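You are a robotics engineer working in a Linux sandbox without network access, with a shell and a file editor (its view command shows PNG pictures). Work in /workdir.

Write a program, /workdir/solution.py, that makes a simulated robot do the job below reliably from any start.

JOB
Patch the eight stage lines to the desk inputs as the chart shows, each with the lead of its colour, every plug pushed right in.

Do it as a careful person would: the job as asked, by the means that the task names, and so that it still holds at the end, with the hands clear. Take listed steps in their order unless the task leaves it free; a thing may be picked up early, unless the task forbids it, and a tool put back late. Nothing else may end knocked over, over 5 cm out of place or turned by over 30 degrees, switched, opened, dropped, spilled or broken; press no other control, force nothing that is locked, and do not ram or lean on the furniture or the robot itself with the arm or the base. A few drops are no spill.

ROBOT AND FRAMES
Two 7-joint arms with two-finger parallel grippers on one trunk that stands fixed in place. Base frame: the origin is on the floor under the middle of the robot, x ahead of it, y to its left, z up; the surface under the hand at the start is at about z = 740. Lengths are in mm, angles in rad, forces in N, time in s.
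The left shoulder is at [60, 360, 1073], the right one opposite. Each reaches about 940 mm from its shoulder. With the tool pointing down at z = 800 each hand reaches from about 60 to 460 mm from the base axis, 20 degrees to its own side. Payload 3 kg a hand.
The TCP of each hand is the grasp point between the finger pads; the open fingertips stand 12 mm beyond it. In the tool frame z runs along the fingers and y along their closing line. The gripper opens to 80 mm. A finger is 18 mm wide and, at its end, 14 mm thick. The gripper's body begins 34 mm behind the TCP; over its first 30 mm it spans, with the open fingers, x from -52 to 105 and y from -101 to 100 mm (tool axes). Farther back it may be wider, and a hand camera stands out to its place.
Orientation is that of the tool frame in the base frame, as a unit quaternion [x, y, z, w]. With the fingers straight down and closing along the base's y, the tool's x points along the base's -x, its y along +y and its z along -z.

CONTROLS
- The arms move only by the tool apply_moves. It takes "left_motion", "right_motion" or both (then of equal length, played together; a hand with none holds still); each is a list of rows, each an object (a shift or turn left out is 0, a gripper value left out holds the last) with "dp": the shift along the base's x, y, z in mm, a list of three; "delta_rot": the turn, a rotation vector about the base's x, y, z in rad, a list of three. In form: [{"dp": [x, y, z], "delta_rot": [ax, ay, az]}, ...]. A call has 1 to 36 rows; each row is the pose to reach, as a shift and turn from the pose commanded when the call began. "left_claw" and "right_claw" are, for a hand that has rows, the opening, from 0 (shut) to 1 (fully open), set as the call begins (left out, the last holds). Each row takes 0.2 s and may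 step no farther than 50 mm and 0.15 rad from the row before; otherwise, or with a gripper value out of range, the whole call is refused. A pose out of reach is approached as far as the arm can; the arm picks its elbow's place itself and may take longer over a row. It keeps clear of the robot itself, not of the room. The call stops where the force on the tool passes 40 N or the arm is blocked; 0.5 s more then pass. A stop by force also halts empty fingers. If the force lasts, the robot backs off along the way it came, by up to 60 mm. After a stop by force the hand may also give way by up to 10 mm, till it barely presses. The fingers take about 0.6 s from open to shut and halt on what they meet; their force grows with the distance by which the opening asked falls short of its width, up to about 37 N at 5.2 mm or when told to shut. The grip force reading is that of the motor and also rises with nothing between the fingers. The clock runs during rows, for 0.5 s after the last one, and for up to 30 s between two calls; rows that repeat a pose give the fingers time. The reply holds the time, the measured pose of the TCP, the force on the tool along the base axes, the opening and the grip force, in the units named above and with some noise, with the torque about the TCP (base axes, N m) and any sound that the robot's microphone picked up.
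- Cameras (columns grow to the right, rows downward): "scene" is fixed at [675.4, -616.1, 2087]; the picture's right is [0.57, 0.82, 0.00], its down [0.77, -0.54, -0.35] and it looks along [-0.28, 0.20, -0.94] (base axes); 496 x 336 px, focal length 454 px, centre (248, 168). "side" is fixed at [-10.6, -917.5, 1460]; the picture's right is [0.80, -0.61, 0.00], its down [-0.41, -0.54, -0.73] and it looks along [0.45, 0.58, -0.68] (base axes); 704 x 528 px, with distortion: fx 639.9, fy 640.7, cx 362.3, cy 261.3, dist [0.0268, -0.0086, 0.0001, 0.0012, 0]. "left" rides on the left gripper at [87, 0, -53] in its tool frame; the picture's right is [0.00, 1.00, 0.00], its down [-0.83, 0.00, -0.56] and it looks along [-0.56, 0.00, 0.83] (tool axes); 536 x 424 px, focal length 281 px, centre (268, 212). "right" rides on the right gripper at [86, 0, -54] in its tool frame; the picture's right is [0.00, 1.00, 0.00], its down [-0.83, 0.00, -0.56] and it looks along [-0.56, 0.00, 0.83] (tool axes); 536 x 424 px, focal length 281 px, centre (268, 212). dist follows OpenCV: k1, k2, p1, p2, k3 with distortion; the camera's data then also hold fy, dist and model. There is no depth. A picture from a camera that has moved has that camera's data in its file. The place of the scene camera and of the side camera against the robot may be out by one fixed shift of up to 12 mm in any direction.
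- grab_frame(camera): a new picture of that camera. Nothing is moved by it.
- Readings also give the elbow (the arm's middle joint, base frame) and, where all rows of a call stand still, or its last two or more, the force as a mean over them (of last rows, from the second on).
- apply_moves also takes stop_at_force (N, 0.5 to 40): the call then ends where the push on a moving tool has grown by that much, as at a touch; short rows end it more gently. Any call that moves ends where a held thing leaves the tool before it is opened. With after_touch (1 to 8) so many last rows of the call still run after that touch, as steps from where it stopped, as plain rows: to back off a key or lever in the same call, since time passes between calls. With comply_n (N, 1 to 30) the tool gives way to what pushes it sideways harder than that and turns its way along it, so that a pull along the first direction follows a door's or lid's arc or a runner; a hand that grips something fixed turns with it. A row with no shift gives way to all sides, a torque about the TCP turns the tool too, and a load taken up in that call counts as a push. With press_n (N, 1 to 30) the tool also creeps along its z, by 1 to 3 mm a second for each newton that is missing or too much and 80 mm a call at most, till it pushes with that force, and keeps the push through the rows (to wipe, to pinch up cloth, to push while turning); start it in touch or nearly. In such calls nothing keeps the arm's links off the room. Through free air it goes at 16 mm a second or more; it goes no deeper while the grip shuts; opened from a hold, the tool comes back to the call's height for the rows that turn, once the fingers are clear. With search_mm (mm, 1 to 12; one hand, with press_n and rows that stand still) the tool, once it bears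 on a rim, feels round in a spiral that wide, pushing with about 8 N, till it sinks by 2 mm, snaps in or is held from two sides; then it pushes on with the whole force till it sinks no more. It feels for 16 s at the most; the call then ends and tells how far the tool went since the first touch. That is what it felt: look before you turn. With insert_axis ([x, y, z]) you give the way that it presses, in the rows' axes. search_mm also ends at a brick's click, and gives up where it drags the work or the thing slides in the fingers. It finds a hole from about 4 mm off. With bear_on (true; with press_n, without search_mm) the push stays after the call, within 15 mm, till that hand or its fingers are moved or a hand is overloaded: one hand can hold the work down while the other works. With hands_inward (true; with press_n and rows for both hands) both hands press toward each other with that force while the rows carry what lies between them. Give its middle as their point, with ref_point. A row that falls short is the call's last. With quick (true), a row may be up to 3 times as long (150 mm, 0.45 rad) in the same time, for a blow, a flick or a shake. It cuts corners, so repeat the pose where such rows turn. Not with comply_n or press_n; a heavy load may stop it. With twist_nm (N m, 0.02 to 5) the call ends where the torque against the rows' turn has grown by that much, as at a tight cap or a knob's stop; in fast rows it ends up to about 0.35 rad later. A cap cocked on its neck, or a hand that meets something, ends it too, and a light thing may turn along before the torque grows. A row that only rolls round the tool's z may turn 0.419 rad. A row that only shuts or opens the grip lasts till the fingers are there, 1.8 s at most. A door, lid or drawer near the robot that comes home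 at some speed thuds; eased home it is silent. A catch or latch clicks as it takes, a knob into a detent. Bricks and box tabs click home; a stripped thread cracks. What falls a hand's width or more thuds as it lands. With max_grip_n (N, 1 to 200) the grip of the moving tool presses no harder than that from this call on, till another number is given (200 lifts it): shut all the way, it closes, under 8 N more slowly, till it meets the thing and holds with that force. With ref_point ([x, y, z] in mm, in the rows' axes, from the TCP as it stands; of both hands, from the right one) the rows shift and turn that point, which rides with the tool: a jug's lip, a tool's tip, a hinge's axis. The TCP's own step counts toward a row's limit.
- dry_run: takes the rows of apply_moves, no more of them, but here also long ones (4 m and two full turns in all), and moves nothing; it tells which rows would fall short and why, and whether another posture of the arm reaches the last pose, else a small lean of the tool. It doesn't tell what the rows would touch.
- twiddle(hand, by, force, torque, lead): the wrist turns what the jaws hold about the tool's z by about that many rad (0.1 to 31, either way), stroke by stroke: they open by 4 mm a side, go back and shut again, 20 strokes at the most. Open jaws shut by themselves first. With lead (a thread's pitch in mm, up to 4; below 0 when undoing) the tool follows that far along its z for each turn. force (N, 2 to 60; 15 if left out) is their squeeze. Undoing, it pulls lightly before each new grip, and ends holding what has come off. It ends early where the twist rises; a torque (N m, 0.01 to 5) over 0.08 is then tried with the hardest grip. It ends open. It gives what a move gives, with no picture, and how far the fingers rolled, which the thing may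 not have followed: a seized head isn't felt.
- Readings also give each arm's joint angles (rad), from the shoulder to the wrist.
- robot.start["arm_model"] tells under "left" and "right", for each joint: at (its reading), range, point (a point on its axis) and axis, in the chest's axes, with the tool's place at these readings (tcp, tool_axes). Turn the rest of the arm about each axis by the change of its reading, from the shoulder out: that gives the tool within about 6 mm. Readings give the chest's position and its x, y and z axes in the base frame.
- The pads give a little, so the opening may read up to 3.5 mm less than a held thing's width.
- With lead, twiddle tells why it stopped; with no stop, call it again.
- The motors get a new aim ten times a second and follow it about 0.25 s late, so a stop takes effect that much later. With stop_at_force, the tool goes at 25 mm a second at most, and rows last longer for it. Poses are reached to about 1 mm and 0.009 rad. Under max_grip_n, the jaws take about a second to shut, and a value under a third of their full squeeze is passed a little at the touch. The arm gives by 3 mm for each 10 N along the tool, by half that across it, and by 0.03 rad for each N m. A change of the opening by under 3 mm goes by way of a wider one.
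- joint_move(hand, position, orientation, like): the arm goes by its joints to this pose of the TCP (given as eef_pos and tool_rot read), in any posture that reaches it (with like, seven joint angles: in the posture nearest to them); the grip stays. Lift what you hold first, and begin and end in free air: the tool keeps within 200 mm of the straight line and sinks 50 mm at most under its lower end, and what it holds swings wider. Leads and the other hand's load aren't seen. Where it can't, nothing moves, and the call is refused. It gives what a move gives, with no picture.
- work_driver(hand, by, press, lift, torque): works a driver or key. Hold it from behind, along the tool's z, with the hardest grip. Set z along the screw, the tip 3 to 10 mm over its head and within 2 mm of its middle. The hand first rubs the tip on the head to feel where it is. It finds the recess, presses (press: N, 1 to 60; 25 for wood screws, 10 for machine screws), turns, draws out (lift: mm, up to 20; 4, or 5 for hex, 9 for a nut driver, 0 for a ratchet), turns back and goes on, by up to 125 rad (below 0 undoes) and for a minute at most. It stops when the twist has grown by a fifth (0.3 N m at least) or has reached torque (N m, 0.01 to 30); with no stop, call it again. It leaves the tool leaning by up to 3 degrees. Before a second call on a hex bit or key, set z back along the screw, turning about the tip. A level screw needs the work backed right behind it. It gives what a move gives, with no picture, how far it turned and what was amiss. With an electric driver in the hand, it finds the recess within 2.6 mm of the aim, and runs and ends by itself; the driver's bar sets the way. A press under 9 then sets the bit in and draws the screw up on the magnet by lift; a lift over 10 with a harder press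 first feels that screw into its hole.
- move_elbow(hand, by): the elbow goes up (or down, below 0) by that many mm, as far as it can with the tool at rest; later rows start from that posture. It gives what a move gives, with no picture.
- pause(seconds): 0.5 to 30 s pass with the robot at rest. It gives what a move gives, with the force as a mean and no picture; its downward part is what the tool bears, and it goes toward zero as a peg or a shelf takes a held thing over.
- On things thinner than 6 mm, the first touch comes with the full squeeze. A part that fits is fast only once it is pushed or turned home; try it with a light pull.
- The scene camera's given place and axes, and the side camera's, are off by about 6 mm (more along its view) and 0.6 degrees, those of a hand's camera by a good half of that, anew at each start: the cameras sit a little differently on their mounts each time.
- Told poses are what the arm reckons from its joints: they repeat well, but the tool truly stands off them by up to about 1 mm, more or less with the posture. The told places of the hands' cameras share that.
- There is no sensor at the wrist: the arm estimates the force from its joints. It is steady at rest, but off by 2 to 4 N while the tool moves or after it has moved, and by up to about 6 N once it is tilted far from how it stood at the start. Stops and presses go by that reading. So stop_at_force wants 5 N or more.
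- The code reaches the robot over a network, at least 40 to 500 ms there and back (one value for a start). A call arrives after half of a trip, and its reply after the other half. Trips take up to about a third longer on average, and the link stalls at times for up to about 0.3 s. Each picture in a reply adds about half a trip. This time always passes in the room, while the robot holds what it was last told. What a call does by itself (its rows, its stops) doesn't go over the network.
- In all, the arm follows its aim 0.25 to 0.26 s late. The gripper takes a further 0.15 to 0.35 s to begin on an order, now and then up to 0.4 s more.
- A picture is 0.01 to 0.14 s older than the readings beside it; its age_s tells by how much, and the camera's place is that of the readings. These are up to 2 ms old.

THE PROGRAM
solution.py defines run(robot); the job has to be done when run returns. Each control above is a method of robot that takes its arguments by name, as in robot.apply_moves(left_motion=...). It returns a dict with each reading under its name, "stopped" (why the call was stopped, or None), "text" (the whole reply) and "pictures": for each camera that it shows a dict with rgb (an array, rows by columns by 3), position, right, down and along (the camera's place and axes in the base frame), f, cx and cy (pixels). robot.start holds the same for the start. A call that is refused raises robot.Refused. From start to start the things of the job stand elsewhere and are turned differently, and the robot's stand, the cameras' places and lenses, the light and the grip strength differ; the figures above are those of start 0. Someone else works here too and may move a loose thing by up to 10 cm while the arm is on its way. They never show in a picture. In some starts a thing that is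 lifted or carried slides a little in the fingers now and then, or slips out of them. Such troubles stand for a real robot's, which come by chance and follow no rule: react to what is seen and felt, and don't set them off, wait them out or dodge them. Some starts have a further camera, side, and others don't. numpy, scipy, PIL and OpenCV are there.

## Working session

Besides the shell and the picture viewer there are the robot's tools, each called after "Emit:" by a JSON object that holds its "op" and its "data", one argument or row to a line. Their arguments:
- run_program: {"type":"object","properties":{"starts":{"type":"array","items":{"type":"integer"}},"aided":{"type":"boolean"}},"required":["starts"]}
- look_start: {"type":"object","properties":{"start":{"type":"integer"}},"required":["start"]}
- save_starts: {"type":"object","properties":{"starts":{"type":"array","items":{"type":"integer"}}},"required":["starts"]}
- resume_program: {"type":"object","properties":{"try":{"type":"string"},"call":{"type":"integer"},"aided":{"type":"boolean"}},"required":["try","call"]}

Start 0 reads:
time: 0.0
left_eef_pos: [476.9, -88.0, 1071.7]
left_tool_rot: [-0.001, 1.0, 0.0, -0.001]
left_force: [0.0, 0.0, 0.0]
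left_torque: [0.0, 0.0, 0.0]
left_gripper_width: 80.1
left_grasp_force: 0.0
left_joint angles: [0.827, 0.194, -0.007, 1.817, 0.002, 1.133, 0.822]
left_elbow: [156.1, 256.0, 1366.9]
right_eef_pos: [335.4, -404.2, 1092.8]
right_tool_rot: [0.0, 1.0, 0.0, 0.0]
right_force: [0.0, 0.0, 0.0]
right_torque: [0.0, 0.0, 0.0]
right_gripper_width: 80.1
right_grasp_force: 0.1
right_joint angles: [-0.056, -0.922, -0.087, 2.777, -0.073, 1.285, -0.089]
right_elbow: [-142.0, -356.1, 1329.9]
chest position: [-0.2, 0.0, 1073.2]
chest axes: [[1.0, 0.0004, 0.0], [-0.0004, 1.0, 0.0], [0.0, 0.0, 1.0]]
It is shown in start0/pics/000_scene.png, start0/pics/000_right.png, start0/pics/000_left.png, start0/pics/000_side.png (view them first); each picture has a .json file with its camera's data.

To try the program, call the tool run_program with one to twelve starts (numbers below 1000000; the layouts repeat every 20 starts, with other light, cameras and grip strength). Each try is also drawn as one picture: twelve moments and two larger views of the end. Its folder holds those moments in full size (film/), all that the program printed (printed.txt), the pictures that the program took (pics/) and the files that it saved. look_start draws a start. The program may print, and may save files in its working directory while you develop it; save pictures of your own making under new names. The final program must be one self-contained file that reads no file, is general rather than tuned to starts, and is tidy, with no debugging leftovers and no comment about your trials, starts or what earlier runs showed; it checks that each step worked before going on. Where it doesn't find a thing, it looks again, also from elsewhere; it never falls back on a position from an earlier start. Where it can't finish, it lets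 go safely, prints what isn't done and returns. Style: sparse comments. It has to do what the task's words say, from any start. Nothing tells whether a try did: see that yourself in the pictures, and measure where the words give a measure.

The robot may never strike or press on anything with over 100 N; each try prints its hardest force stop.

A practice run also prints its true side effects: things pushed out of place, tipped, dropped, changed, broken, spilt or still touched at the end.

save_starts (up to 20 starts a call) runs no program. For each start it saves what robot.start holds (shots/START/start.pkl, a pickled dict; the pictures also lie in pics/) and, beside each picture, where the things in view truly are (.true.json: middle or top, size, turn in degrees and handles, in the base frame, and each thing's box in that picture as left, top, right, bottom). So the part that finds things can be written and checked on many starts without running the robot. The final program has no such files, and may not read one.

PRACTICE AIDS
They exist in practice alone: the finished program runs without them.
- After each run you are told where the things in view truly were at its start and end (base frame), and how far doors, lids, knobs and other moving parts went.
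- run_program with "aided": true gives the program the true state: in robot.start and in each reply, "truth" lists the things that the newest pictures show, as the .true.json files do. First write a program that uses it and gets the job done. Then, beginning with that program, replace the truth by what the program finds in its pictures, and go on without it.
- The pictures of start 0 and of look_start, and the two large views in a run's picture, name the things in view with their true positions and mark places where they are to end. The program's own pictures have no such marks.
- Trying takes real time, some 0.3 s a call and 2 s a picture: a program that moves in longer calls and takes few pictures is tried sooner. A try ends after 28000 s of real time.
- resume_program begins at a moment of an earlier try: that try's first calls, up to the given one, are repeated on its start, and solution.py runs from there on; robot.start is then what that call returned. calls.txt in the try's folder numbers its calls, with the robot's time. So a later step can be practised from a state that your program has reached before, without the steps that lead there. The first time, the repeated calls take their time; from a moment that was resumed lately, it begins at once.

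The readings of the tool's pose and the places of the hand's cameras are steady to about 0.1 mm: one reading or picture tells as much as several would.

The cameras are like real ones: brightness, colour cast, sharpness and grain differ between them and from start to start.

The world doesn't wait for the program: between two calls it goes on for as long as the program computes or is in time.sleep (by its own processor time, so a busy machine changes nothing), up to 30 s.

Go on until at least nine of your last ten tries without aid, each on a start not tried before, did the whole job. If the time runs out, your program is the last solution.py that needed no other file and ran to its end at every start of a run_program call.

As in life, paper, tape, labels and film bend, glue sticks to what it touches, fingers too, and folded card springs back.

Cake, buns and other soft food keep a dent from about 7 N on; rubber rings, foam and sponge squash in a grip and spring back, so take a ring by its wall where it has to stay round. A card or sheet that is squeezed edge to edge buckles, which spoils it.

```bash
cd /workdir; ls -laR . | head -50; cat start0/pics/*.json; nproc; free -g
```

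```text
.:
total 16
drwxr-xr-x  4 agent agent 4096 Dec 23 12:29 .
drwxr-xr-x 22 root  root  4096 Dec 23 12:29 ..
drwxr-xr-x  2 agent agent 4096 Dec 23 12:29 pics
drwxr-xr-x  3 agent agent 4096 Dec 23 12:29 start0

./pics:
total 8
drwxr-xr-x 2 agent agent 4096 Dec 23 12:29 .
drwxr-xr-x 4 agent agent 4096 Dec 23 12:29 ..

./start0:
total 12
drwxr-xr-x 3 agent agent 4096 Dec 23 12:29 .
drwxr-xr-x 4 agent agent 4096 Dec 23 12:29 ..
drwxr-xr-x 2 agent agent 4096 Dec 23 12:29 pics

./start0/pics:
total 1532
drwxr-xr-x 2 agent agent   4096 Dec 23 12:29 .
drwxr-xr-x 3 agent agent   4096 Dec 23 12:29 ..
-rw-r--r-- 1 agent agent    191 Jan  1  1970 000_left.json
-rw-r--r-- 1 agent agent 342072 Jan  1  1970 000_left.png
-rw-r--r-- 1 agent agent    192 Jan  1  1970 000_right.json
-rw-r--r-- 1 agent agent 293301 Jan  1  1970 000_right.png
-rw-r--r-- 1 agent agent    193 Jan  1  1970 000_scene.json
-rw-r--r-- 1 agent agent 268228 Jan  1  1970 000_scene.png
-rw-r--r-- 1 agent agent    274 Jan  1  1970 000_side.json
-rw-r--r-- 1 agent agent 633170 Jan  1  1970 000_side.png
{"position": [391.0, -88.2, 1125.9], "right": [-0.0021, 1.0, 0.001], "down": [0.8278, 0.0012, 0.5611], "along": [0.5611, 0.002, -0.8278], "f": 280.6, "cx": 268.0, "cy": 212.0, "age_s": 0.044}{"position": [248.7, -405.1, 1146.6], "right": [-0.0014, 1.0, 0.0001], "down": [0.8271, 0.0011, 0.562], "along": [0.562, 0.0009, -0.8271], "f": 280.6, "cx": 268.0, "cy": 212.0, "age_s": 0.041}{"position": [675.4, -616.1, 2087.0], "right": [0.575, 0.8182, 0.0], "down": [0.7669, -0.539, -0.3483], "along": [-0.285, 0.2003, -0.9374], "f": 453.7, "cx": 248.0, "cy": 168.0, "age_s": 0.083}{"position": [-10.6, -917.5, 1460.0], "right": [0.795, -0.6066, 0.0], "down": [-0.4122, -0.5402, -0.7337], "along": [0.4451, 0.5832, -0.6795], "f": 639.9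, "cx": 362.3, "cy": 261.3, "fy": 640.7, "dist": [0.0268, -0.0086, 0.0001, 0.0012, 0], "model": "radial", "age_s": 0.052}2
               total        used        free      shared  buff/cache   available
Mem:               3           0           3           0           0           3
Swap:              0           0           0
```

View /workdir/start0/pics/000_scene.png

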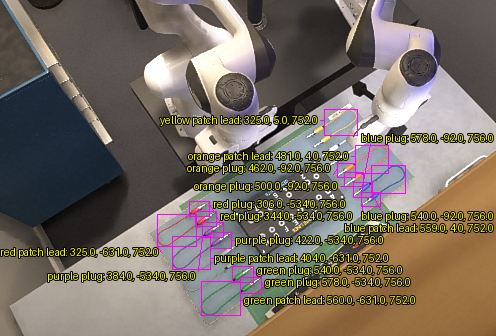

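View /workdir/start0/pics/000_right.png

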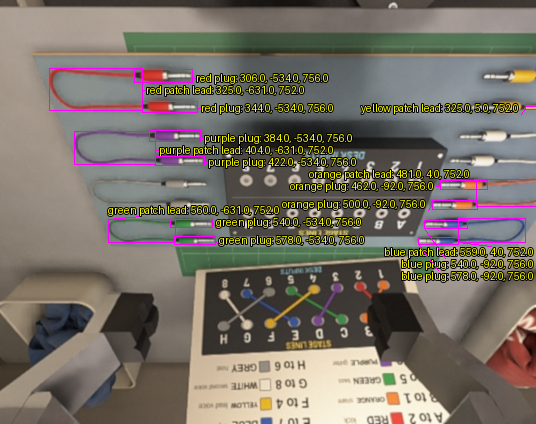

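View /workdir/start0/pics/000_left.png

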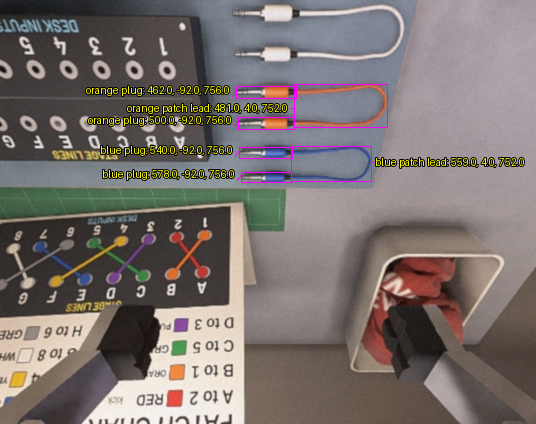

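View /workdir/start0/pics/000_side.png

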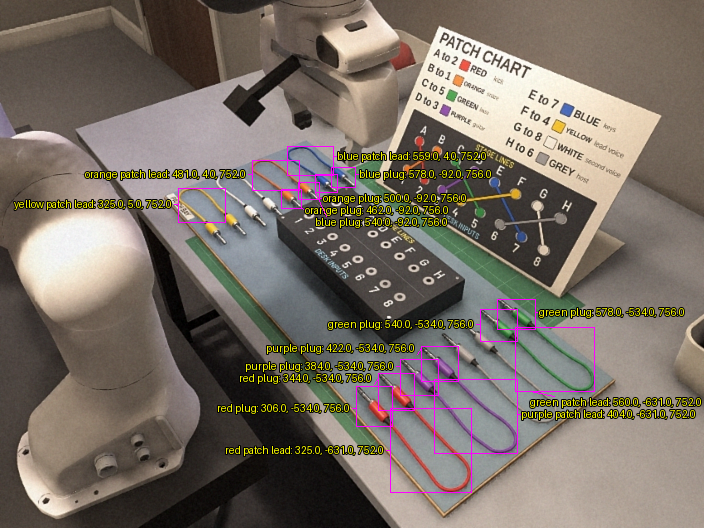

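Emit:
{"op": "save_starts", "data": {
  "starts": [0,1,2,3,4,5,6,7,8,9,10,11,12,13,14,15,16,17,18,19]
}}

```text
shots/0: start.pkl, pics/000_scene.true.json, pics/000_right.true.json, pics/000_left.true.json, pics/000_side.true.json
shots/1: start.pkl, pics/000_scene.true.json, pics/000_right.true.json, pics/000_left.true.json, pics/000_side.true.json
shots/2: start.pkl, pics/000_scene.true.json, pics/000_right.true.json, pics/000_left.true.json, pics/000_side.true.json
shots/3: start.pkl, pics/000_scene.true.json, pics/000_right.true.json, pics/000_left.true.json, pics/000_side.true.json
shots/4: start.pkl, pics/000_scene.true.json, pics/000_right.true.json, pics/000_left.true.json, pics/000_side.true.json
shots/5: start.pkl, pics/000_scene.true.json, pics/000_right.true.json, pics/000_left.true.json, pics/000_side.true.json
shots/6: start.pkl, pics/000_scene.true.json, pics/000_right.true.json, pics/000_left.true.json, pics/000_side.true.json
shots/7: start.pkl, pics/000_scene.true.json, pics/000_right.true.json, pics/000_left.true.json, pics/000_side.true.json
shots/8: start.pkl, pics/000_scene.true.json, pics/000_right.true.json, pics/000_left.true.json, pics/000_side.true.json
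shots/9: start.pkl, pics/000_scene.true.json, pics/000_right.true.json, pics/000_left.true.json, pics/000_side.true.json
shots/10: start.pkl, pics/000_scene.true.json, pics/000_right.true.json, pics/000_left.true.json, pics/000_side.true.json
shots/11: start.pkl, pics/000_scene.true.json, pics/000_right.true.json, pics/000_left.true.json, pics/000_side.true.json
shots/12: start.pkl, pics/000_scene.true.json, pics/000_right.true.json, pics/000_left.true.json, pics/000_side.true.json
shots/13: start.pkl, pics/000_scene.true.json, pics/000_right.true.json, pics/000_left.true.json, pics/000_side.true.json
shots/14: start.pkl, pics/000_scene.true.json, pics/000_right.true.json, pics/000_left.true.json, pics/000_side.true.json
shots/15: start.pkl, pics/000_scene.true.json, pics/000_right.true.json, pics/000_left.true.json, pics/000_side.true.json
shots/16: start.pkl, pics/000_scene.true.json, pics/000_right.true.json, pics/000_left.true.json, pics/000_side.true.json
shots/17: start.pkl, pics/000_scene.true.json, pics/000_right.true.json, pics/000_left.true.json, pics/000_side.true.json
shots/18: start.pkl, pics/000_scene.true.json, pics/000_right.true.json, pics/000_left.true.json, pics/000_side.true.json
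shots/19: start.pkl, pics/000_scene.true.json, pics/000_right.true.json, pics/000_left.true.json, pics/000_side.true.json
```

```bash
cd /workdir; ls shots/0 shots/0/pics; for f in shots/0/pics/*.true.json; do echo $f; cat $f; echo; done; python3 -c "
import pickle
s=pickle.load(open('shots/0/start.pkl','rb'))
for k,v in s.items():
    if k=='pictures':
        for c,p in v.items(): print(c,{a:(b if a!='rgb' else b.shape) for a,b in p.items()})
    else: print(k,v)
"; python3 -c "import cv2,scipy,numpy,sys;print(cv2.__version__,scipy.__version__,numpy.__version__,sys.version)"; pip list 2>/dev/null
```

```text
shots/0:
pics
start.pkl

shots/0/pics:
000_left.json
000_left.png
000_left.true.json
000_right.json
000_right.png
000_right.true.json
000_scene.json
000_scene.png
000_scene.true.json
000_side.json
000_side.png
000_side.true.json
shots/0/pics/000_left.true.json
{"time_s": 0.0, "things": [{"name": "red patch lead", "centre": [325.0, -631.0, 752.0], "corners": [[306.0, -568.0, 756.0], [306.0, -679.0, 751.0], [342.0, -677.0, 751.0], [344.0, -568.0, 756.0]], "top_z": 756.0}, {"name": "red plug", "centre": [306.0, -534.0, 756.0], "size": [14.0, 14.0, 72.0], "yaw": 0.0, "tilt": 90, "foot_top_z": [749.0, 763.0]}, {"name": "red plug", "centre": [344.0, -534.0, 756.0], "size": [14.0, 14.0, 72.0], "yaw": -180.0, "tilt": 90, "foot_top_z": [749.0, 763.0]}, {"name": "orange patch lead", "centre": [481.0, 4.0, 752.0], "corners": [[463.0, 52.0, 751.0], [462.0, -58.0, 756.0], [500.0, -58.0, 756.0], [493.0, 52.0, 751.0]], "top_z": 756.0, "box": [294, 84, 387, 127]}, {"name": "orange plug", "centre": [462.0, -92.0, 756.0], "size": [14.0, 14.0, 72.0], "yaw": -179.0, "tilt": 90, "foot_top_z": [749.0, 763.0], "box": [236, 86, 296, 98]}, {"name": "orange plug", "centre": [500.0, -92.0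, 756.0], "size": [14.0, 14.0, 72.0], "yaw": -1.0, "tilt": 90, "foot_top_z": [749.0, 763.0], "box": [238, 117, 294, 129]}, {"name": "green patch lead", "centre": [560.0, -631.0, 752.0], "corners": [[540.0, -568.0, 756.0], [546.0, -680.0, 751.0], [576.0, -678.0, 751.0], [578.0, -568.0, 756.0]], "top_z": 756.0}, {"name": "green plug", "centre": [540.0, -534.0, 756.0], "size": [14.0, 14.0, 72.0], "yaw": -2.0, "tilt": 90, "foot_top_z": [749.0, 763.0]}, {"name": "green plug", "centre": [578.0, -534.0, 756.0], "size": [14.0, 14.0, 72.0], "yaw": -1.0, "tilt": 90, "foot_top_z": [749.0, 763.0]}, {"name": "purple patch lead", "centre": [404.0, -631.0, 752.0], "corners": [[384.0, -568.0, 756.0], [390.0, -679.0, 751.0], [422.0, -679.0, 751.0], [422.0, -568.0, 756.0]], "top_z": 756.0}, {"name": "purple plug", "centre": [384.0, -534.0, 756.0], "size": [14.0, 14.0, 72.0], "yaw": -180.0, "tilt": 90, "foot_top_z": [749.0, 763.0]}, {"name": "purple plug", "centre": [422.0, -534.0, 756.0], "size": [14.0, 14.0, 72.0], "yaw": 0.0, "tilt": 90, "foot_top_z": [749.0, 763.0]}, {"name": "blue patch lead", "centre": [559.0, 4.0, 752.0], "corners": [[544.0, 50.0, 751.0], [540.0, -58.0, 756.0], [578.0, -58.0, 756.0], [579.0, 47.0, 751.0]], "top_z": 756.0, "box": [291, 146, 371, 181]}, {"name": "blue plug", "centre": [540.0, -92.0, 756.0], "size": [14.0, 14.0, 72.0], "yaw": 0.0, "tilt": 90, "foot_top_z": [749.0, 763.0], "box": [239, 147, 292, 158]}, {"name": "blue plug", "centre": [578.0, -92.0, 756.0], "size": [14.0, 14.0, 72.0], "yaw": -180.0, "tilt": 90, "foot_top_z": [749.0, 763.0], "box": [241, 172, 291, 182]}, {"name": "yellow patch lead", "centre": [325.0, 5.0, 752.0], "corners": [[307.0, 52.0, 751.0], [306.0, -58.0, 756.0], [344.0, -58.0, 756.0], [337.0, 52.0, 751.0]], "top_z": 756.0}]}
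shots/0/pics/000_right.true.json
{"time_s": 0.0, "things": [{"name": "red patch lead", "centre": [325.0, -631.0, 752.0], "corners": [[306.0, -568.0, 756.0], [306.0, -679.0, 751.0], [342.0, -677.0, 751.0], [344.0, -568.0, 756.0]], "top_z": 756.0, "box": [49, 68, 142, 110]}, {"name": "red plug", "centre": [306.0, -534.0, 756.0], "size": [14.0, 14.0, 72.0], "yaw": 0.0, "tilt": 90, "foot_top_z": [749.0, 763.0], "box": [134, 69, 192, 82]}, {"name": "red plug", "centre": [344.0, -534.0, 756.0], "size": [14.0, 14.0, 72.0], "yaw": -180.0, "tilt": 90, "foot_top_z": [749.0, 763.0], "box": [142, 101, 197, 112]}, {"name": "orange patch lead", "centre": [481.0, 4.0, 752.0], "corners": [[463.0, 52.0, 751.0], [462.0, -58.0, 756.0], [500.0, -58.0, 756.0], [493.0, 52.0, 751.0]], "top_z": 756.0, "box": [476, 179, 536, 206]}, {"name": "orange plug", "centre": [462.0, -92.0, 756.0], "size": [14.0, 14.0, 72.0], "yaw": -179.0, "tilt": 90, "foot_top_z": [749.0, 763.0], "box": [440, 180, 487, 189]}, {"name": "orange plug", "centre": [500.0, -92.0, 756.0], "size": [14.0, 14.0, 72.0], "yaw": -1.0, "tilt": 90, "foot_top_z": [749.0, 763.0], "box": [432, 200, 477, 209]}, {"name": "green patch lead", "centre": [560.0, -631.0, 752.0], "corners": [[540.0, -568.0, 756.0], [546.0, -680.0, 751.0], [576.0, -678.0, 751.0], [578.0, -568.0, 756.0]], "top_z": 756.0, "box": [108, 219, 175, 242]}, {"name": "green plug", "centre": [540.0, -534.0, 756.0], "size": [14.0, 14.0, 72.0], "yaw": -2.0, "tilt": 90, "foot_top_z": [749.0, 763.0], "box": [170, 219, 212, 227]}, {"name": "green plug", "centre": [578.0, -534.0, 756.0], "size": [14.0, 14.0, 72.0], "yaw": -1.0, "tilt": 90, "foot_top_z": [749.0, 763.0], "box": [174, 236, 215, 244]}, {"name": "purple patch lead", "centre": [404.0, -631.0, 752.0], "corners": [[384.0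, -568.0, 756.0], [390.0, -679.0, 751.0], [422.0, -679.0, 751.0], [422.0, -568.0, 756.0]], "top_z": 756.0, "box": [74, 131, 155, 164]}, {"name": "purple plug", "centre": [384.0, -534.0, 756.0], "size": [14.0, 14.0, 72.0], "yaw": -180.0, "tilt": 90, "foot_top_z": [749.0, 763.0], "box": [149, 130, 200, 141]}, {"name": "purple plug", "centre": [422.0, -534.0, 756.0], "size": [14.0, 14.0, 72.0], "yaw": 0.0, "tilt": 90, "foot_top_z": [749.0, 763.0], "box": [155, 156, 204, 165]}, {"name": "blue patch lead", "centre": [559.0, 4.0, 752.0], "corners": [[544.0, 50.0, 751.0], [540.0, -58.0, 756.0], [578.0, -58.0, 756.0], [579.0, 47.0, 751.0]], "top_z": 756.0, "box": [458, 218, 525, 242]}, {"name": "blue plug", "centre": [540.0, -92.0, 756.0], "size": [14.0, 14.0, 72.0], "yaw": 0.0, "tilt": 90, "foot_top_z": [749.0, 763.0], "box": [424, 220, 467, 228]}, {"name": "blue plug", "centre": [578.0, -92.0, 756.0], "size": [14.0, 14.0, 72.0], "yaw": -180.0, "tilt": 90, "foot_top_z": [749.0, 763.0], "box": [418, 237, 458, 244]}, {"name": "yellow patch lead", "centre": [325.0, 5.0, 752.0], "corners": [[307.0, 52.0, 751.0], [306.0, -58.0, 756.0], [344.0, -58.0, 756.0], [337.0, 52.0, 751.0]], "top_z": 756.0, "box": [525, 106, 536, 109]}]}
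shots/0/pics/000_scene.true.json
{"time_s": 0.0, "things": [{"name": "red patch lead", "centre": [325.0, -631.0, 752.0], "corners": [[306.0, -568.0, 756.0], [306.0, -679.0, 751.0], [342.0, -677.0, 751.0], [344.0, -568.0, 756.0]], "top_z": 756.0, "box": [157, 214, 196, 246]}, {"name": "red plug", "centre": [306.0, -534.0, 756.0], "size": [14.0, 14.0, 72.0], "yaw": 0.0, "tilt": 90, "foot_top_z": [749.0, 763.0], "box": [189, 201, 209, 216]}, {"name": "red plug", "centre": [344.0, -534.0, 756.0], "size": [14.0, 14.0, 72.0], "yaw": -180.0, "tilt": 90, "foot_top_z": [749.0, 763.0], "box": [195, 211, 216, 226]}, {"name": "orange patch lead", "centre": [481.0, 4.0, 752.0], "corners": [[463.0, 52.0, 751.0], [462.0, -58.0, 756.0], [500.0, -58.0, 756.0], [493.0, 52.0, 751.0]], "top_z": 756.0, "box": [355, 145, 388, 173]}, {"name": "orange plug", "centre": [462.0, -92.0, 756.0], "size": [14.0, 14.0, 72.0], "yaw": -179.0, "tilt": 90, "foot_top_z": [749.0, 763.0], "box": [337, 163, 355, 177]}, {"name": "orange plug", "centre": [500.0, -92.0, 756.0], "size": [14.0, 14.0, 72.0], "yaw": -1.0, "tilt": 90, "foot_top_z": [749.0, 763.0], "box": [344, 172, 363, 186]}, {"name": "green patch lead", "centre": [560.0, -631.0, 752.0], "corners": [[540.0, -568.0, 756.0], [546.0, -680.0, 751.0], [576.0, -678.0, 751.0], [578.0, -568.0, 756.0]], "top_z": 756.0, "box": [201, 281, 240, 315]}, {"name": "green plug", "centre": [540.0, -534.0, 756.0], "size": [14.0, 14.0, 72.0], "yaw": -2.0, "tilt": 90, "foot_top_z": [749.0, 763.0], "box": [232, 266, 253, 282]}, {"name": "green plug", "centre": [578.0, -534.0, 756.0], "size": [14.0, 14.0, 72.0], "yaw": -1.0, "tilt": 90, "foot_top_z": [749.0, 763.0], "box": [240, 277, 261, 293]}, {"name": "purple patch lead", "centre": [404.0, -631.0, 752.0], "corners": [[384.0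, -568.0, 756.0], [390.0, -679.0, 751.0], [422.0, -679.0, 751.0], [422.0, -568.0, 756.0]], "top_z": 756.0, "box": [172, 236, 210, 269]}, {"name": "purple plug", "centre": [384.0, -534.0, 756.0], "size": [14.0, 14.0, 72.0], "yaw": -180.0, "tilt": 90, "foot_top_z": [749.0, 763.0], "box": [202, 222, 223, 237]}, {"name": "purple plug", "centre": [422.0, -534.0, 756.0], "size": [14.0, 14.0, 72.0], "yaw": 0.0, "tilt": 90, "foot_top_z": [749.0, 763.0], "box": [210, 232, 231, 248]}, {"name": "blue patch lead", "centre": [559.0, 4.0, 752.0], "corners": [[544.0, 50.0, 751.0], [540.0, -58.0, 756.0], [578.0, -58.0, 756.0], [579.0, 47.0, 751.0]], "top_z": 756.0, "box": [371, 165, 405, 193]}, {"name": "blue plug", "centre": [540.0, -92.0, 756.0], "size": [14.0, 14.0, 72.0], "yaw": 0.0, "tilt": 90, "foot_top_z": [749.0, 763.0], "box": [353, 182, 372, 197]}, {"name": "blue plug", "centre": [578.0, -92.0, 756.0], "size": [14.0, 14.0, 72.0], "yaw": -180.0, "tilt": 90, "foot_top_z": [749.0, 763.0], "box": [361, 192, 380, 206]}, {"name": "yellow patch lead", "centre": [325.0, 5.0, 752.0], "corners": [[307.0, 52.0, 751.0], [306.0, -58.0, 756.0], [344.0, -58.0, 756.0], [337.0, 52.0, 751.0]], "top_z": 756.0, "box": [324, 109, 357, 135]}]}
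shots/0/pics/000_side.true.json
{"time_s": 0.0, "things": [{"name": "red patch lead", "centre": [325.0, -631.0, 752.0], "corners": [[306.0, -568.0, 756.0], [306.0, -679.0, 751.0], [342.0, -677.0, 751.0], [344.0, -568.0, 756.0]], "top_z": 756.0, "box": [390, 408, 471, 492]}, {"name": "red plug", "centre": [306.0, -534.0, 756.0], "size": [14.0, 14.0, 72.0], "yaw": 0.0, "tilt": 90, "foot_top_z": [749.0, 763.0], "box": [356, 386, 392, 426]}, {"name": "red plug", "centre": [344.0, -534.0, 756.0], "size": [14.0, 14.0, 72.0], "yaw": -180.0, "tilt": 90, "foot_top_z": [749.0, 763.0], "box": [378, 373, 414, 410]}, {"name": "orange patch lead", "centre": [481.0, 4.0, 752.0], "corners": [[463.0, 52.0, 751.0], [462.0, -58.0, 756.0], [500.0, -58.0, 756.0], [493.0, 52.0, 751.0]], "top_z": 756.0, "box": [252, 160, 299, 190]}, {"name": "orange plug", "centre": [462.0, -92.0, 756.0], "size": [14.0, 14.0, 72.0], "yaw": -179.0, "tilt": 90, "foot_top_z": [749.0, 763.0], "box": [281, 189, 301, 208]}, {"name": "orange plug", "centre": [500.0, -92.0, 756.0], "size": [14.0, 14.0, 72.0], "yaw": -1.0, "tilt": 90, "foot_top_z": [749.0, 763.0], "box": [298, 182, 319, 199]}, {"name": "green patch lead", "centre": [560.0, -631.0, 752.0], "corners": [[540.0, -568.0, 756.0], [546.0, -680.0, 751.0], [576.0, -678.0, 751.0], [578.0, -568.0, 756.0]], "top_z": 756.0, "box": [515, 327, 594, 391]}, {"name": "green plug", "centre": [540.0, -534.0, 756.0], "size": [14.0, 14.0, 72.0], "yaw": -2.0, "tilt": 90, "foot_top_z": [749.0, 763.0], "box": [480, 309, 517, 341]}, {"name": "green plug", "centre": [578.0, -534.0, 756.0], "size": [14.0, 14.0, 72.0], "yaw": -1.0, "tilt": 90, "foot_top_z": [749.0, 763.0], "box": [497, 299, 535, 329]}, {"name": "purple patch lead", "centre": [404.0, -631.0, 752.0], "corners": [[384.0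, -568.0, 756.0], [390.0, -679.0, 751.0], [422.0, -679.0, 751.0], [422.0, -568.0, 756.0]], "top_z": 756.0, "box": [434, 379, 517, 453]}, {"name": "purple plug", "centre": [384.0, -534.0, 756.0], "size": [14.0, 14.0, 72.0], "yaw": -180.0, "tilt": 90, "foot_top_z": [749.0, 763.0], "box": [400, 359, 438, 395]}, {"name": "purple plug", "centre": [422.0, -534.0, 756.0], "size": [14.0, 14.0, 72.0], "yaw": 0.0, "tilt": 90, "foot_top_z": [749.0, 763.0], "box": [421, 346, 458, 381]}, {"name": "blue patch lead", "centre": [559.0, 4.0, 752.0], "corners": [[544.0, 50.0, 751.0], [540.0, -58.0, 756.0], [578.0, -58.0, 756.0], [579.0, 47.0, 751.0]], "top_z": 756.0, "box": [287, 146, 333, 175]}, {"name": "blue plug", "centre": [540.0, -92.0, 756.0], "size": [14.0, 14.0, 72.0], "yaw": 0.0, "tilt": 90, "foot_top_z": [749.0, 763.0], "box": [315, 174, 337, 192]}, {"name": "blue plug", "centre": [578.0, -92.0, 756.0], "size": [14.0, 14.0, 72.0], "yaw": -180.0, "tilt": 90, "foot_top_z": [749.0, 763.0], "box": [331, 167, 355, 187]}, {"name": "yellow patch lead", "centre": [325.0, 5.0, 752.0], "corners": [[307.0, 52.0, 751.0], [306.0, -58.0, 756.0], [344.0, -58.0, 756.0], [337.0, 52.0, 751.0]], "top_z": 756.0, "box": [178, 188, 225, 222]}]}
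stopped None
text time: 0.0
left_eef_pos: [476.9, -88.0, 1071.7]
left_tool_rot: [-0.001, 1.0, 0.0, -0.001]
left_force: [0.0, 0.0, 0.0]
left_torque: [0.0, 0.0, 0.0]
left_gripper_width: 80.1
left_grasp_force: 0.0
left_joint angles: [0.827, 0.194, -0.007, 1.817, 0.002, 1.133, 0.822]
left_elbow: [156.1, 256.0, 1366.9]
right_eef_pos: [335.4, -404.2, 1092.8]
right_tool_rot: [0.0, 1.0, 0.0, 0.0]
right_force: [0.0, 0.0, 0.0]
right_torque: [0.0, 0.0, 0.0]
right_gripper_width: 80.1
right_grasp_force: 0.1
right_joint angles: [-0.056, -0.922, -0.087, 2.777, -0.073, 1.285, -0.089]
right_elbow: [-142.0, -356.1, 1329.9]
chest position: [-0.2, 0.0, 1073.2]
chest axes: [[1.0, 0.0004, 0.0], [-0.0004, 1.0, 0.0], [0.0, 0.0, 1.0]]
time 0.0
left_eef_pos [476.9, -88.0, 1071.7]
left_tool_rot [-0.001, 1.0, 0.0, -0.001]
left_force [0.0, 0.0, 0.0]
left_torque [0.0, 0.0, 0.0]
left_gripper_width 80.1
left_grasp_force 0.0
left_joint angles [0.827, 0.194, -0.007, 1.817, 0.002, 1.133, 0.822]
left_elbow [156.1, 256.0, 1366.9]
right_eef_pos [335.4, -404.2, 1092.8]
right_tool_rot [0.0, 1.0, 0.0, 0.0]
right_force [0.0, 0.0, 0.0]
right_torque [0.0, 0.0, 0.0]
right_gripper_width 80.1
right_grasp_force 0.1
right_joint angles [-0.056, -0.922, -0.087, 2.777, -0.073, 1.285, -0.089]
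right_elbow [-142.0, -356.1, 1329.9]
chest position [-0.2, 0.0, 1073.2]
chest axes [[1.0, 0.0004, 0.0], [-0.0004, 1.0, 0.0], [0.0, 0.0, 1.0]]
scene {'position': array([ 675.4, -616.1, 2087. ]), 'right': array([0.575 , 0.8182, 0.    ]), 'down': array([ 0.7669, -0.539 , -0.3483]), 'along': array([-0.285 ,  0.2003, -0.9374]), 'f': 453.7, 'cx': 248.0, 'cy': 168.0, 'age_s': 0.083, 'rgb': (336, 496, 3)}
right {'position': array([ 248.7, -405.1, 1146.6]), 'right': array([-1.4e-03,  1.0e+00,  1.0e-04]), 'down': array([0.8271, 0.0011, 0.562 ]), 'along': array([ 0.562 ,  0.0009, -0.8271]), 'f': 280.6, 'cx': 268.0, 'cy': 212.0, 'age_s': 0.041, 'rgb': (424, 536, 3)}
left {'position': array([ 391. ,  -88.2, 1125.9]), 'right': array([-0.0021,  1.    ,  0.001 ]), 'down': array([0.8278, 0.0012, 0.5611]), 'along': array([ 0.5611,  0.002 , -0.8278]), 'f': 280.6, 'cx': 268.0, 'cy': 212.0, 'age_s': 0.044, 'rgb': (424, 536, 3)}
side {'position': array([ -10.6, -917.5, 1460. ]), 'right': array([ 0.795 , -0.6066,  0.    ]), 'down': array([-0.4122, -0.5402, -0.7337]), 'along': array([ 0.4451,  0.5832, -0.6795]), 'f': 639.9, 'cx': 362.3, 'cy': 261.3, 'fy': 640.7, 'dist': array([ 0.0268, -0.0086,  0.0001,  0.0012,  0.    ]), 'model': 'radial', 'age_s': 0.052, 'rgb': (528, 704, 3)}
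arm_model {'left': {'at': [0.82781, 0.19338, -0.00681, 1.81671, 0.00175, 1.13307, 0.82118], 'range': [[-2.86234, 2.86234], [-1.72788, 1.72788], [-2.86234, 2.86234], [0.10472, 3.03687], [-2.86234, 2.86234], [-0.57596, 3.12414], [-3.64774, 2.07694]], 'point': [[60.0, 360.0, 0.0], [60.0, 360.0, 0.0], [101.1, 315.3, 310.1], [156.3, 256.0, 294.2], [417.1, -23.9, 205.6], [417.1, -23.9, 205.6], [477.0, -88.2, 98.5]], 'axis': [[0.0, 0.0, -1.0], [0.7364, 0.6765, 0.0], [-0.13, 0.1416, -0.9814], [0.7319, 0.6814, 0.0013], [-0.6171, 0.662, 0.4253], [0.7314, 0.682, -0.0003], [0.0013, -0.0009, 1.0]], 'slides': [False, False, False, False, False, False, False], 'tcp': [476.8, -88.1, -1.5], 'tool_axes': [[-1.0, -0.0009, 0.0013], [-0.0009, 1.0, 0.0009], [-0.0013, 0.0009, -1.0]]}, 'right': {'at': [-0.05603, -0.92084, -0.08796, 2.77752, -0.07295, 1.28404, -0.08901], 'range': [[-2.86234, 2.86234], [-1.72788, 1.72788], [-2.86234, 2.86234], [0.10472, 3.03687], [-2.86234, 2.86234], [-0.57596, 3.12414], [-3.64774, 2.07694]], 'point': [[60.0, -360.0, 0.0], [60.0, -360.0, 0.0], [-191.2, -345.9, 191.2], [-141.9, -355.9, 256.7], [247.6, -396.6, 226.8], [247.6, -396.6, 226.8], [335.2, -404.4, 119.8]], 'axis': [[0.0, 0.0, 1.0], [0.0559, 0.9984, 0.0], [-0.7948, 0.0445, 0.6052], [0.1088, 0.9916, 0.0699], [0.9553, -0.0848, -0.2832], [0.0884, 0.9961, 0.0], [-0.0004, 0.0, -1.0]], 'slides': [False, False, False, False, False, False, False], 'tcp': [335.2, -404.4, 19.8], 'tool_axes': [[-1.0, -0.0005, 0.0004], [-0.0005, 1.0, 0.0], [-0.0004, 0.0, -1.0]]}}
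4.12.0 1.16.1 2.3.5 3.13.15 (main, Aug  5 2026, 12:25:43) [GCC 15.3.0]
```

```bash
cd /workdir; mkdir -p tmp; cat > mont.py <<'E'
import pickle,cv2,numpy as np,sys
def L(i): return pickle.load(open(f'shots/{i}/start.pkl','rb'))
for cam in ['scene','right','left','side']:
    ims=[]
    for i in range(20):
        s=L(i)
        if cam in s['pictures']:
            im=s['pictures'][cam]['rgb'][:,:,::-1].copy()
            im=cv2.resize(im,(496,372))
        else: im=np.zeros((372,496,3),np.uint8)
        cv2.putText(im,str(i),(5,25),0,0.9,(0,255,255),2)
        ims.append(im)
    for k in range(2):
        sub=ims[k*10:k*10+10]+[np.zeros_like(ims[0])]*2
        cv2.imwrite(f'tmp/m_{cam}{k}.png',np.vstack([np.hstack(sub[r*4:r*4+4]) for r in range(3)]))
for i in range(20):
    s=L(i); print(i,s['left_eef_pos'],s['right_eef_pos'],s['chest position'],list(s['pictures']),[(c,p['rgb'].shape,p['f']) for c,p in s['pictures'].items()], s['pictures']['scene']['position'])
E
python3 mont.py
```

```text
0 [476.9, -88.0, 1071.7] [335.4, -404.2, 1092.8] [-0.2, 0.0, 1073.2] ['scene', 'right', 'left', 'side'] [('scene', (336, 496, 3), 453.7), ('right', (424, 536, 3), 280.6), ('left', (424, 536, 3), 280.6), ('side', (528, 704, 3), 639.9)] [ 675.4 -616.1 2087. ]
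1 [639.0, -23.1, 1058.1] [403.2, -362.8, 1091.1] [-0.0, -0.0, 1073.0] ['scene', 'right', 'left', 'side'] [('scene', (336, 496, 3), 316.5), ('right', (424, 536, 3), 280.6), ('left', (424, 536, 3), 280.6), ('side', (528, 704, 3), 715.3)] [ 502.4 -445.3 1772. ]
2 [593.2, -43.4, 1053.0] [378.8, -432.1, 1090.1] [0.0, 0.1, 1073.0] ['scene', 'right', 'left', 'side'] [('scene', (336, 496, 3), 309.8), ('right', (424, 536, 3), 280.6), ('left', (424, 536, 3), 280.6), ('side', (528, 704, 3), 689.8)] [ 497.2 -536.5 1763.7]
3 [479.8, 71.0, 1045.9] [481.3, -416.2, 1036.5] [0.0, 0.1, 1073.0] ['scene', 'right', 'left', 'side'] [('scene', (336, 496, 3), 351.3), ('right', (424, 536, 3), 280.6), ('left', (424, 536, 3), 280.6), ('side', (528, 704, 3), 674.9)] [ 153.2 -105.2 1777.9]
4 [406.8, 52.9, 1112.2] [534.8, -436.3, 1022.8] [0.0, 0.1, 1073.1] ['scene', 'right', 'left', 'side'] [('scene', (336, 496, 3), 461.6), ('right', (424, 536, 3), 280.6), ('left', (424, 536, 3), 280.6), ('side', (528, 704, 3), 659.7)] [  82.9 -191.2 1743.9]
5 [618.7, 36.5, 1042.7] [535.6, -395.2, 1013.9] [-0.2, -0.0, 1073.0] ['scene', 'right', 'left', 'side'] [('scene', (336, 496, 3), 330.6), ('right', (424, 536, 3), 280.6), ('left', (424, 536, 3), 280.6), ('side', (528, 704, 3), 606.7)] [ 118.9  -44.8 1752. ]
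6 [518.0, -3.0, 1098.0] [335.2, -407.1, 1077.3] [-0.1, 0.2, 1073.2] ['scene', 'right', 'left', 'side'] [('scene', (336, 496, 3), 390.7), ('right', (424, 536, 3), 280.6), ('left', (424, 536, 3), 280.6), ('side', (528, 704, 3), 642.8)] [ 561.9 -266.1 1794.5]
7 [482.7, 49.9, 1040.8] [459.6, -400.0, 1026.1] [-0.1, 0.2, 1073.2] ['scene', 'right', 'left', 'side'] [('scene', (336, 496, 3), 456.9), ('right', (424, 536, 3), 280.6), ('left', (424, 536, 3), 280.6), ('side', (528, 704, 3), 673.3)] [ 690.4 -516.2 2106.8]
8 [408.2, -41.9, 1054.3] [391.9, -566.7, 1073.1] [-0.1, -0.0, 1073.0] ['scene', 'right', 'left', 'side'] [('scene', (336, 496, 3), 321.9), ('right', (424, 536, 3), 280.6), ('left', (424, 536, 3), 280.6), ('side', (528, 704, 3), 715.3)] [ 565.  -509.  1768.2]
9 [404.8, -68.7, 1097.3] [384.9, -510.3, 1089.0] [-0.1, 0.1, 1073.1] ['scene', 'right', 'left', 'side'] [('scene', (336, 496, 3), 461.6), ('right', (424, 536, 3), 280.6), ('left', (424, 536, 3), 280.6), ('side', (528, 704, 3), 689.4)] [ 691.5 -226.  1776.7]
10 [482.4, -51.5, 1024.2] [391.8, -470.6, 1102.8] [0.1, 0.0, 1072.9] ['scene', 'right', 'left', 'side'] [('scene', (336, 496, 3), 246.1), ('right', (424, 536, 3), 280.6), ('left', (424, 536, 3), 280.6), ('side', (528, 704, 3), 597.9)] [ 214.5 -311.7 1790.3]
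11 [481.2, -60.3, 1036.4] [454.8, -507.0, 1085.6] [0.1, -0.1, 1073.2] ['scene', 'right', 'left', 'side'] [('scene', (336, 496, 3), 329.0), ('right', (424, 536, 3), 280.6), ('left', (424, 536, 3), 280.6), ('side', (528, 704, 3), 579.7)] [  61.   -86.5 1741.2]
12 [407.3, 52.8, 1070.2] [402.4, -319.5, 1059.1] [-0.1, 0.1, 1073.1] ['scene', 'right', 'left', 'side'] [('scene', (336, 496, 3), 430.5), ('right', (424, 536, 3), 280.6), ('left', (424, 536, 3), 280.6), ('side', (528, 704, 3), 713.2)] [ 455.5 -389.  2121.7]
13 [481.7, -54.5, 1038.6] [474.8, -481.1, 1058.1] [0.1, -0.1, 1073.0] ['scene', 'right', 'left', 'side'] [('scene', (336, 496, 3), 444.2), ('right', (424, 536, 3), 280.6), ('left', (424, 536, 3), 280.6), ('side', (528, 704, 3), 715.3)] [ 733.6 -294.4 1773. ]
14 [645.7, 10.6, 1034.3] [396.5, -355.7, 1035.6] [0.1, -0.1, 1073.0] ['scene', 'right', 'left', 'side'] [('scene', (336, 496, 3), 424.7), ('right', (424, 536, 3), 280.6), ('left', (424, 536, 3), 280.6), ('side', (528, 704, 3), 602.0)] [ 455.6 -374.9 2134.8]
15 [485.1, -18.0, 1095.7] [385.8, -397.3, 1107.3] [-0.1, -0.1, 1073.1] ['scene', 'right', 'left', 'side'] [('scene', (336, 496, 3), 426.9), ('right', (424, 536, 3), 280.6), ('left', (424, 536, 3), 280.6), ('side', (528, 704, 3), 686.2)] [ 516.7 -677.4 2066.2]
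16 [481.3, -59.6, 1024.8] [452.1, -492.8, 1077.3] [0.1, -0.1, 1073.1] ['scene', 'right', 'left', 'side'] [('scene', (336, 496, 3), 448.3), ('right', (424, 536, 3), 280.6), ('left', (424, 536, 3), 280.6), ('side', (528, 704, 3), 463.9)] [ 655.3 -608.7 2116.3]
17 [483.7, -37.1, 1022.8] [495.4, -422.5, 1074.0] [-0.0, 0.0, 1073.1] ['scene', 'right', 'left', 'side'] [('scene', (336, 496, 3), 438.4), ('right', (424, 536, 3), 280.6), ('left', (424, 536, 3), 280.6), ('side', (528, 704, 3), 666.7)] [ 719.6 -608.3 2088.6]
18 [407.1, 54.9, 1046.4] [487.8, -447.2, 1049.8] [0.0, 0.1, 1072.8] ['scene', 'right', 'left', 'side'] [('scene', (336, 496, 3), 401.2), ('right', (424, 536, 3), 280.6), ('left', (424, 536, 3), 280.6), ('side', (528, 704, 3), 684.0)] [  69.7 -183.8 1738.6]
19 [626.4, 2.4, 1047.1] [441.5, -429.4, 1110.0] [0.0, 0.0, 1073.1] ['scene', 'right', 'left', 'side'] [('scene', (336, 496, 3), 319.7), ('right', (424, 536, 3), 280.6), ('left', (424, 536, 3), 280.6), ('side', (528, 704, 3), 591.5)] [ 180.4 -113.5 1782.6]
```

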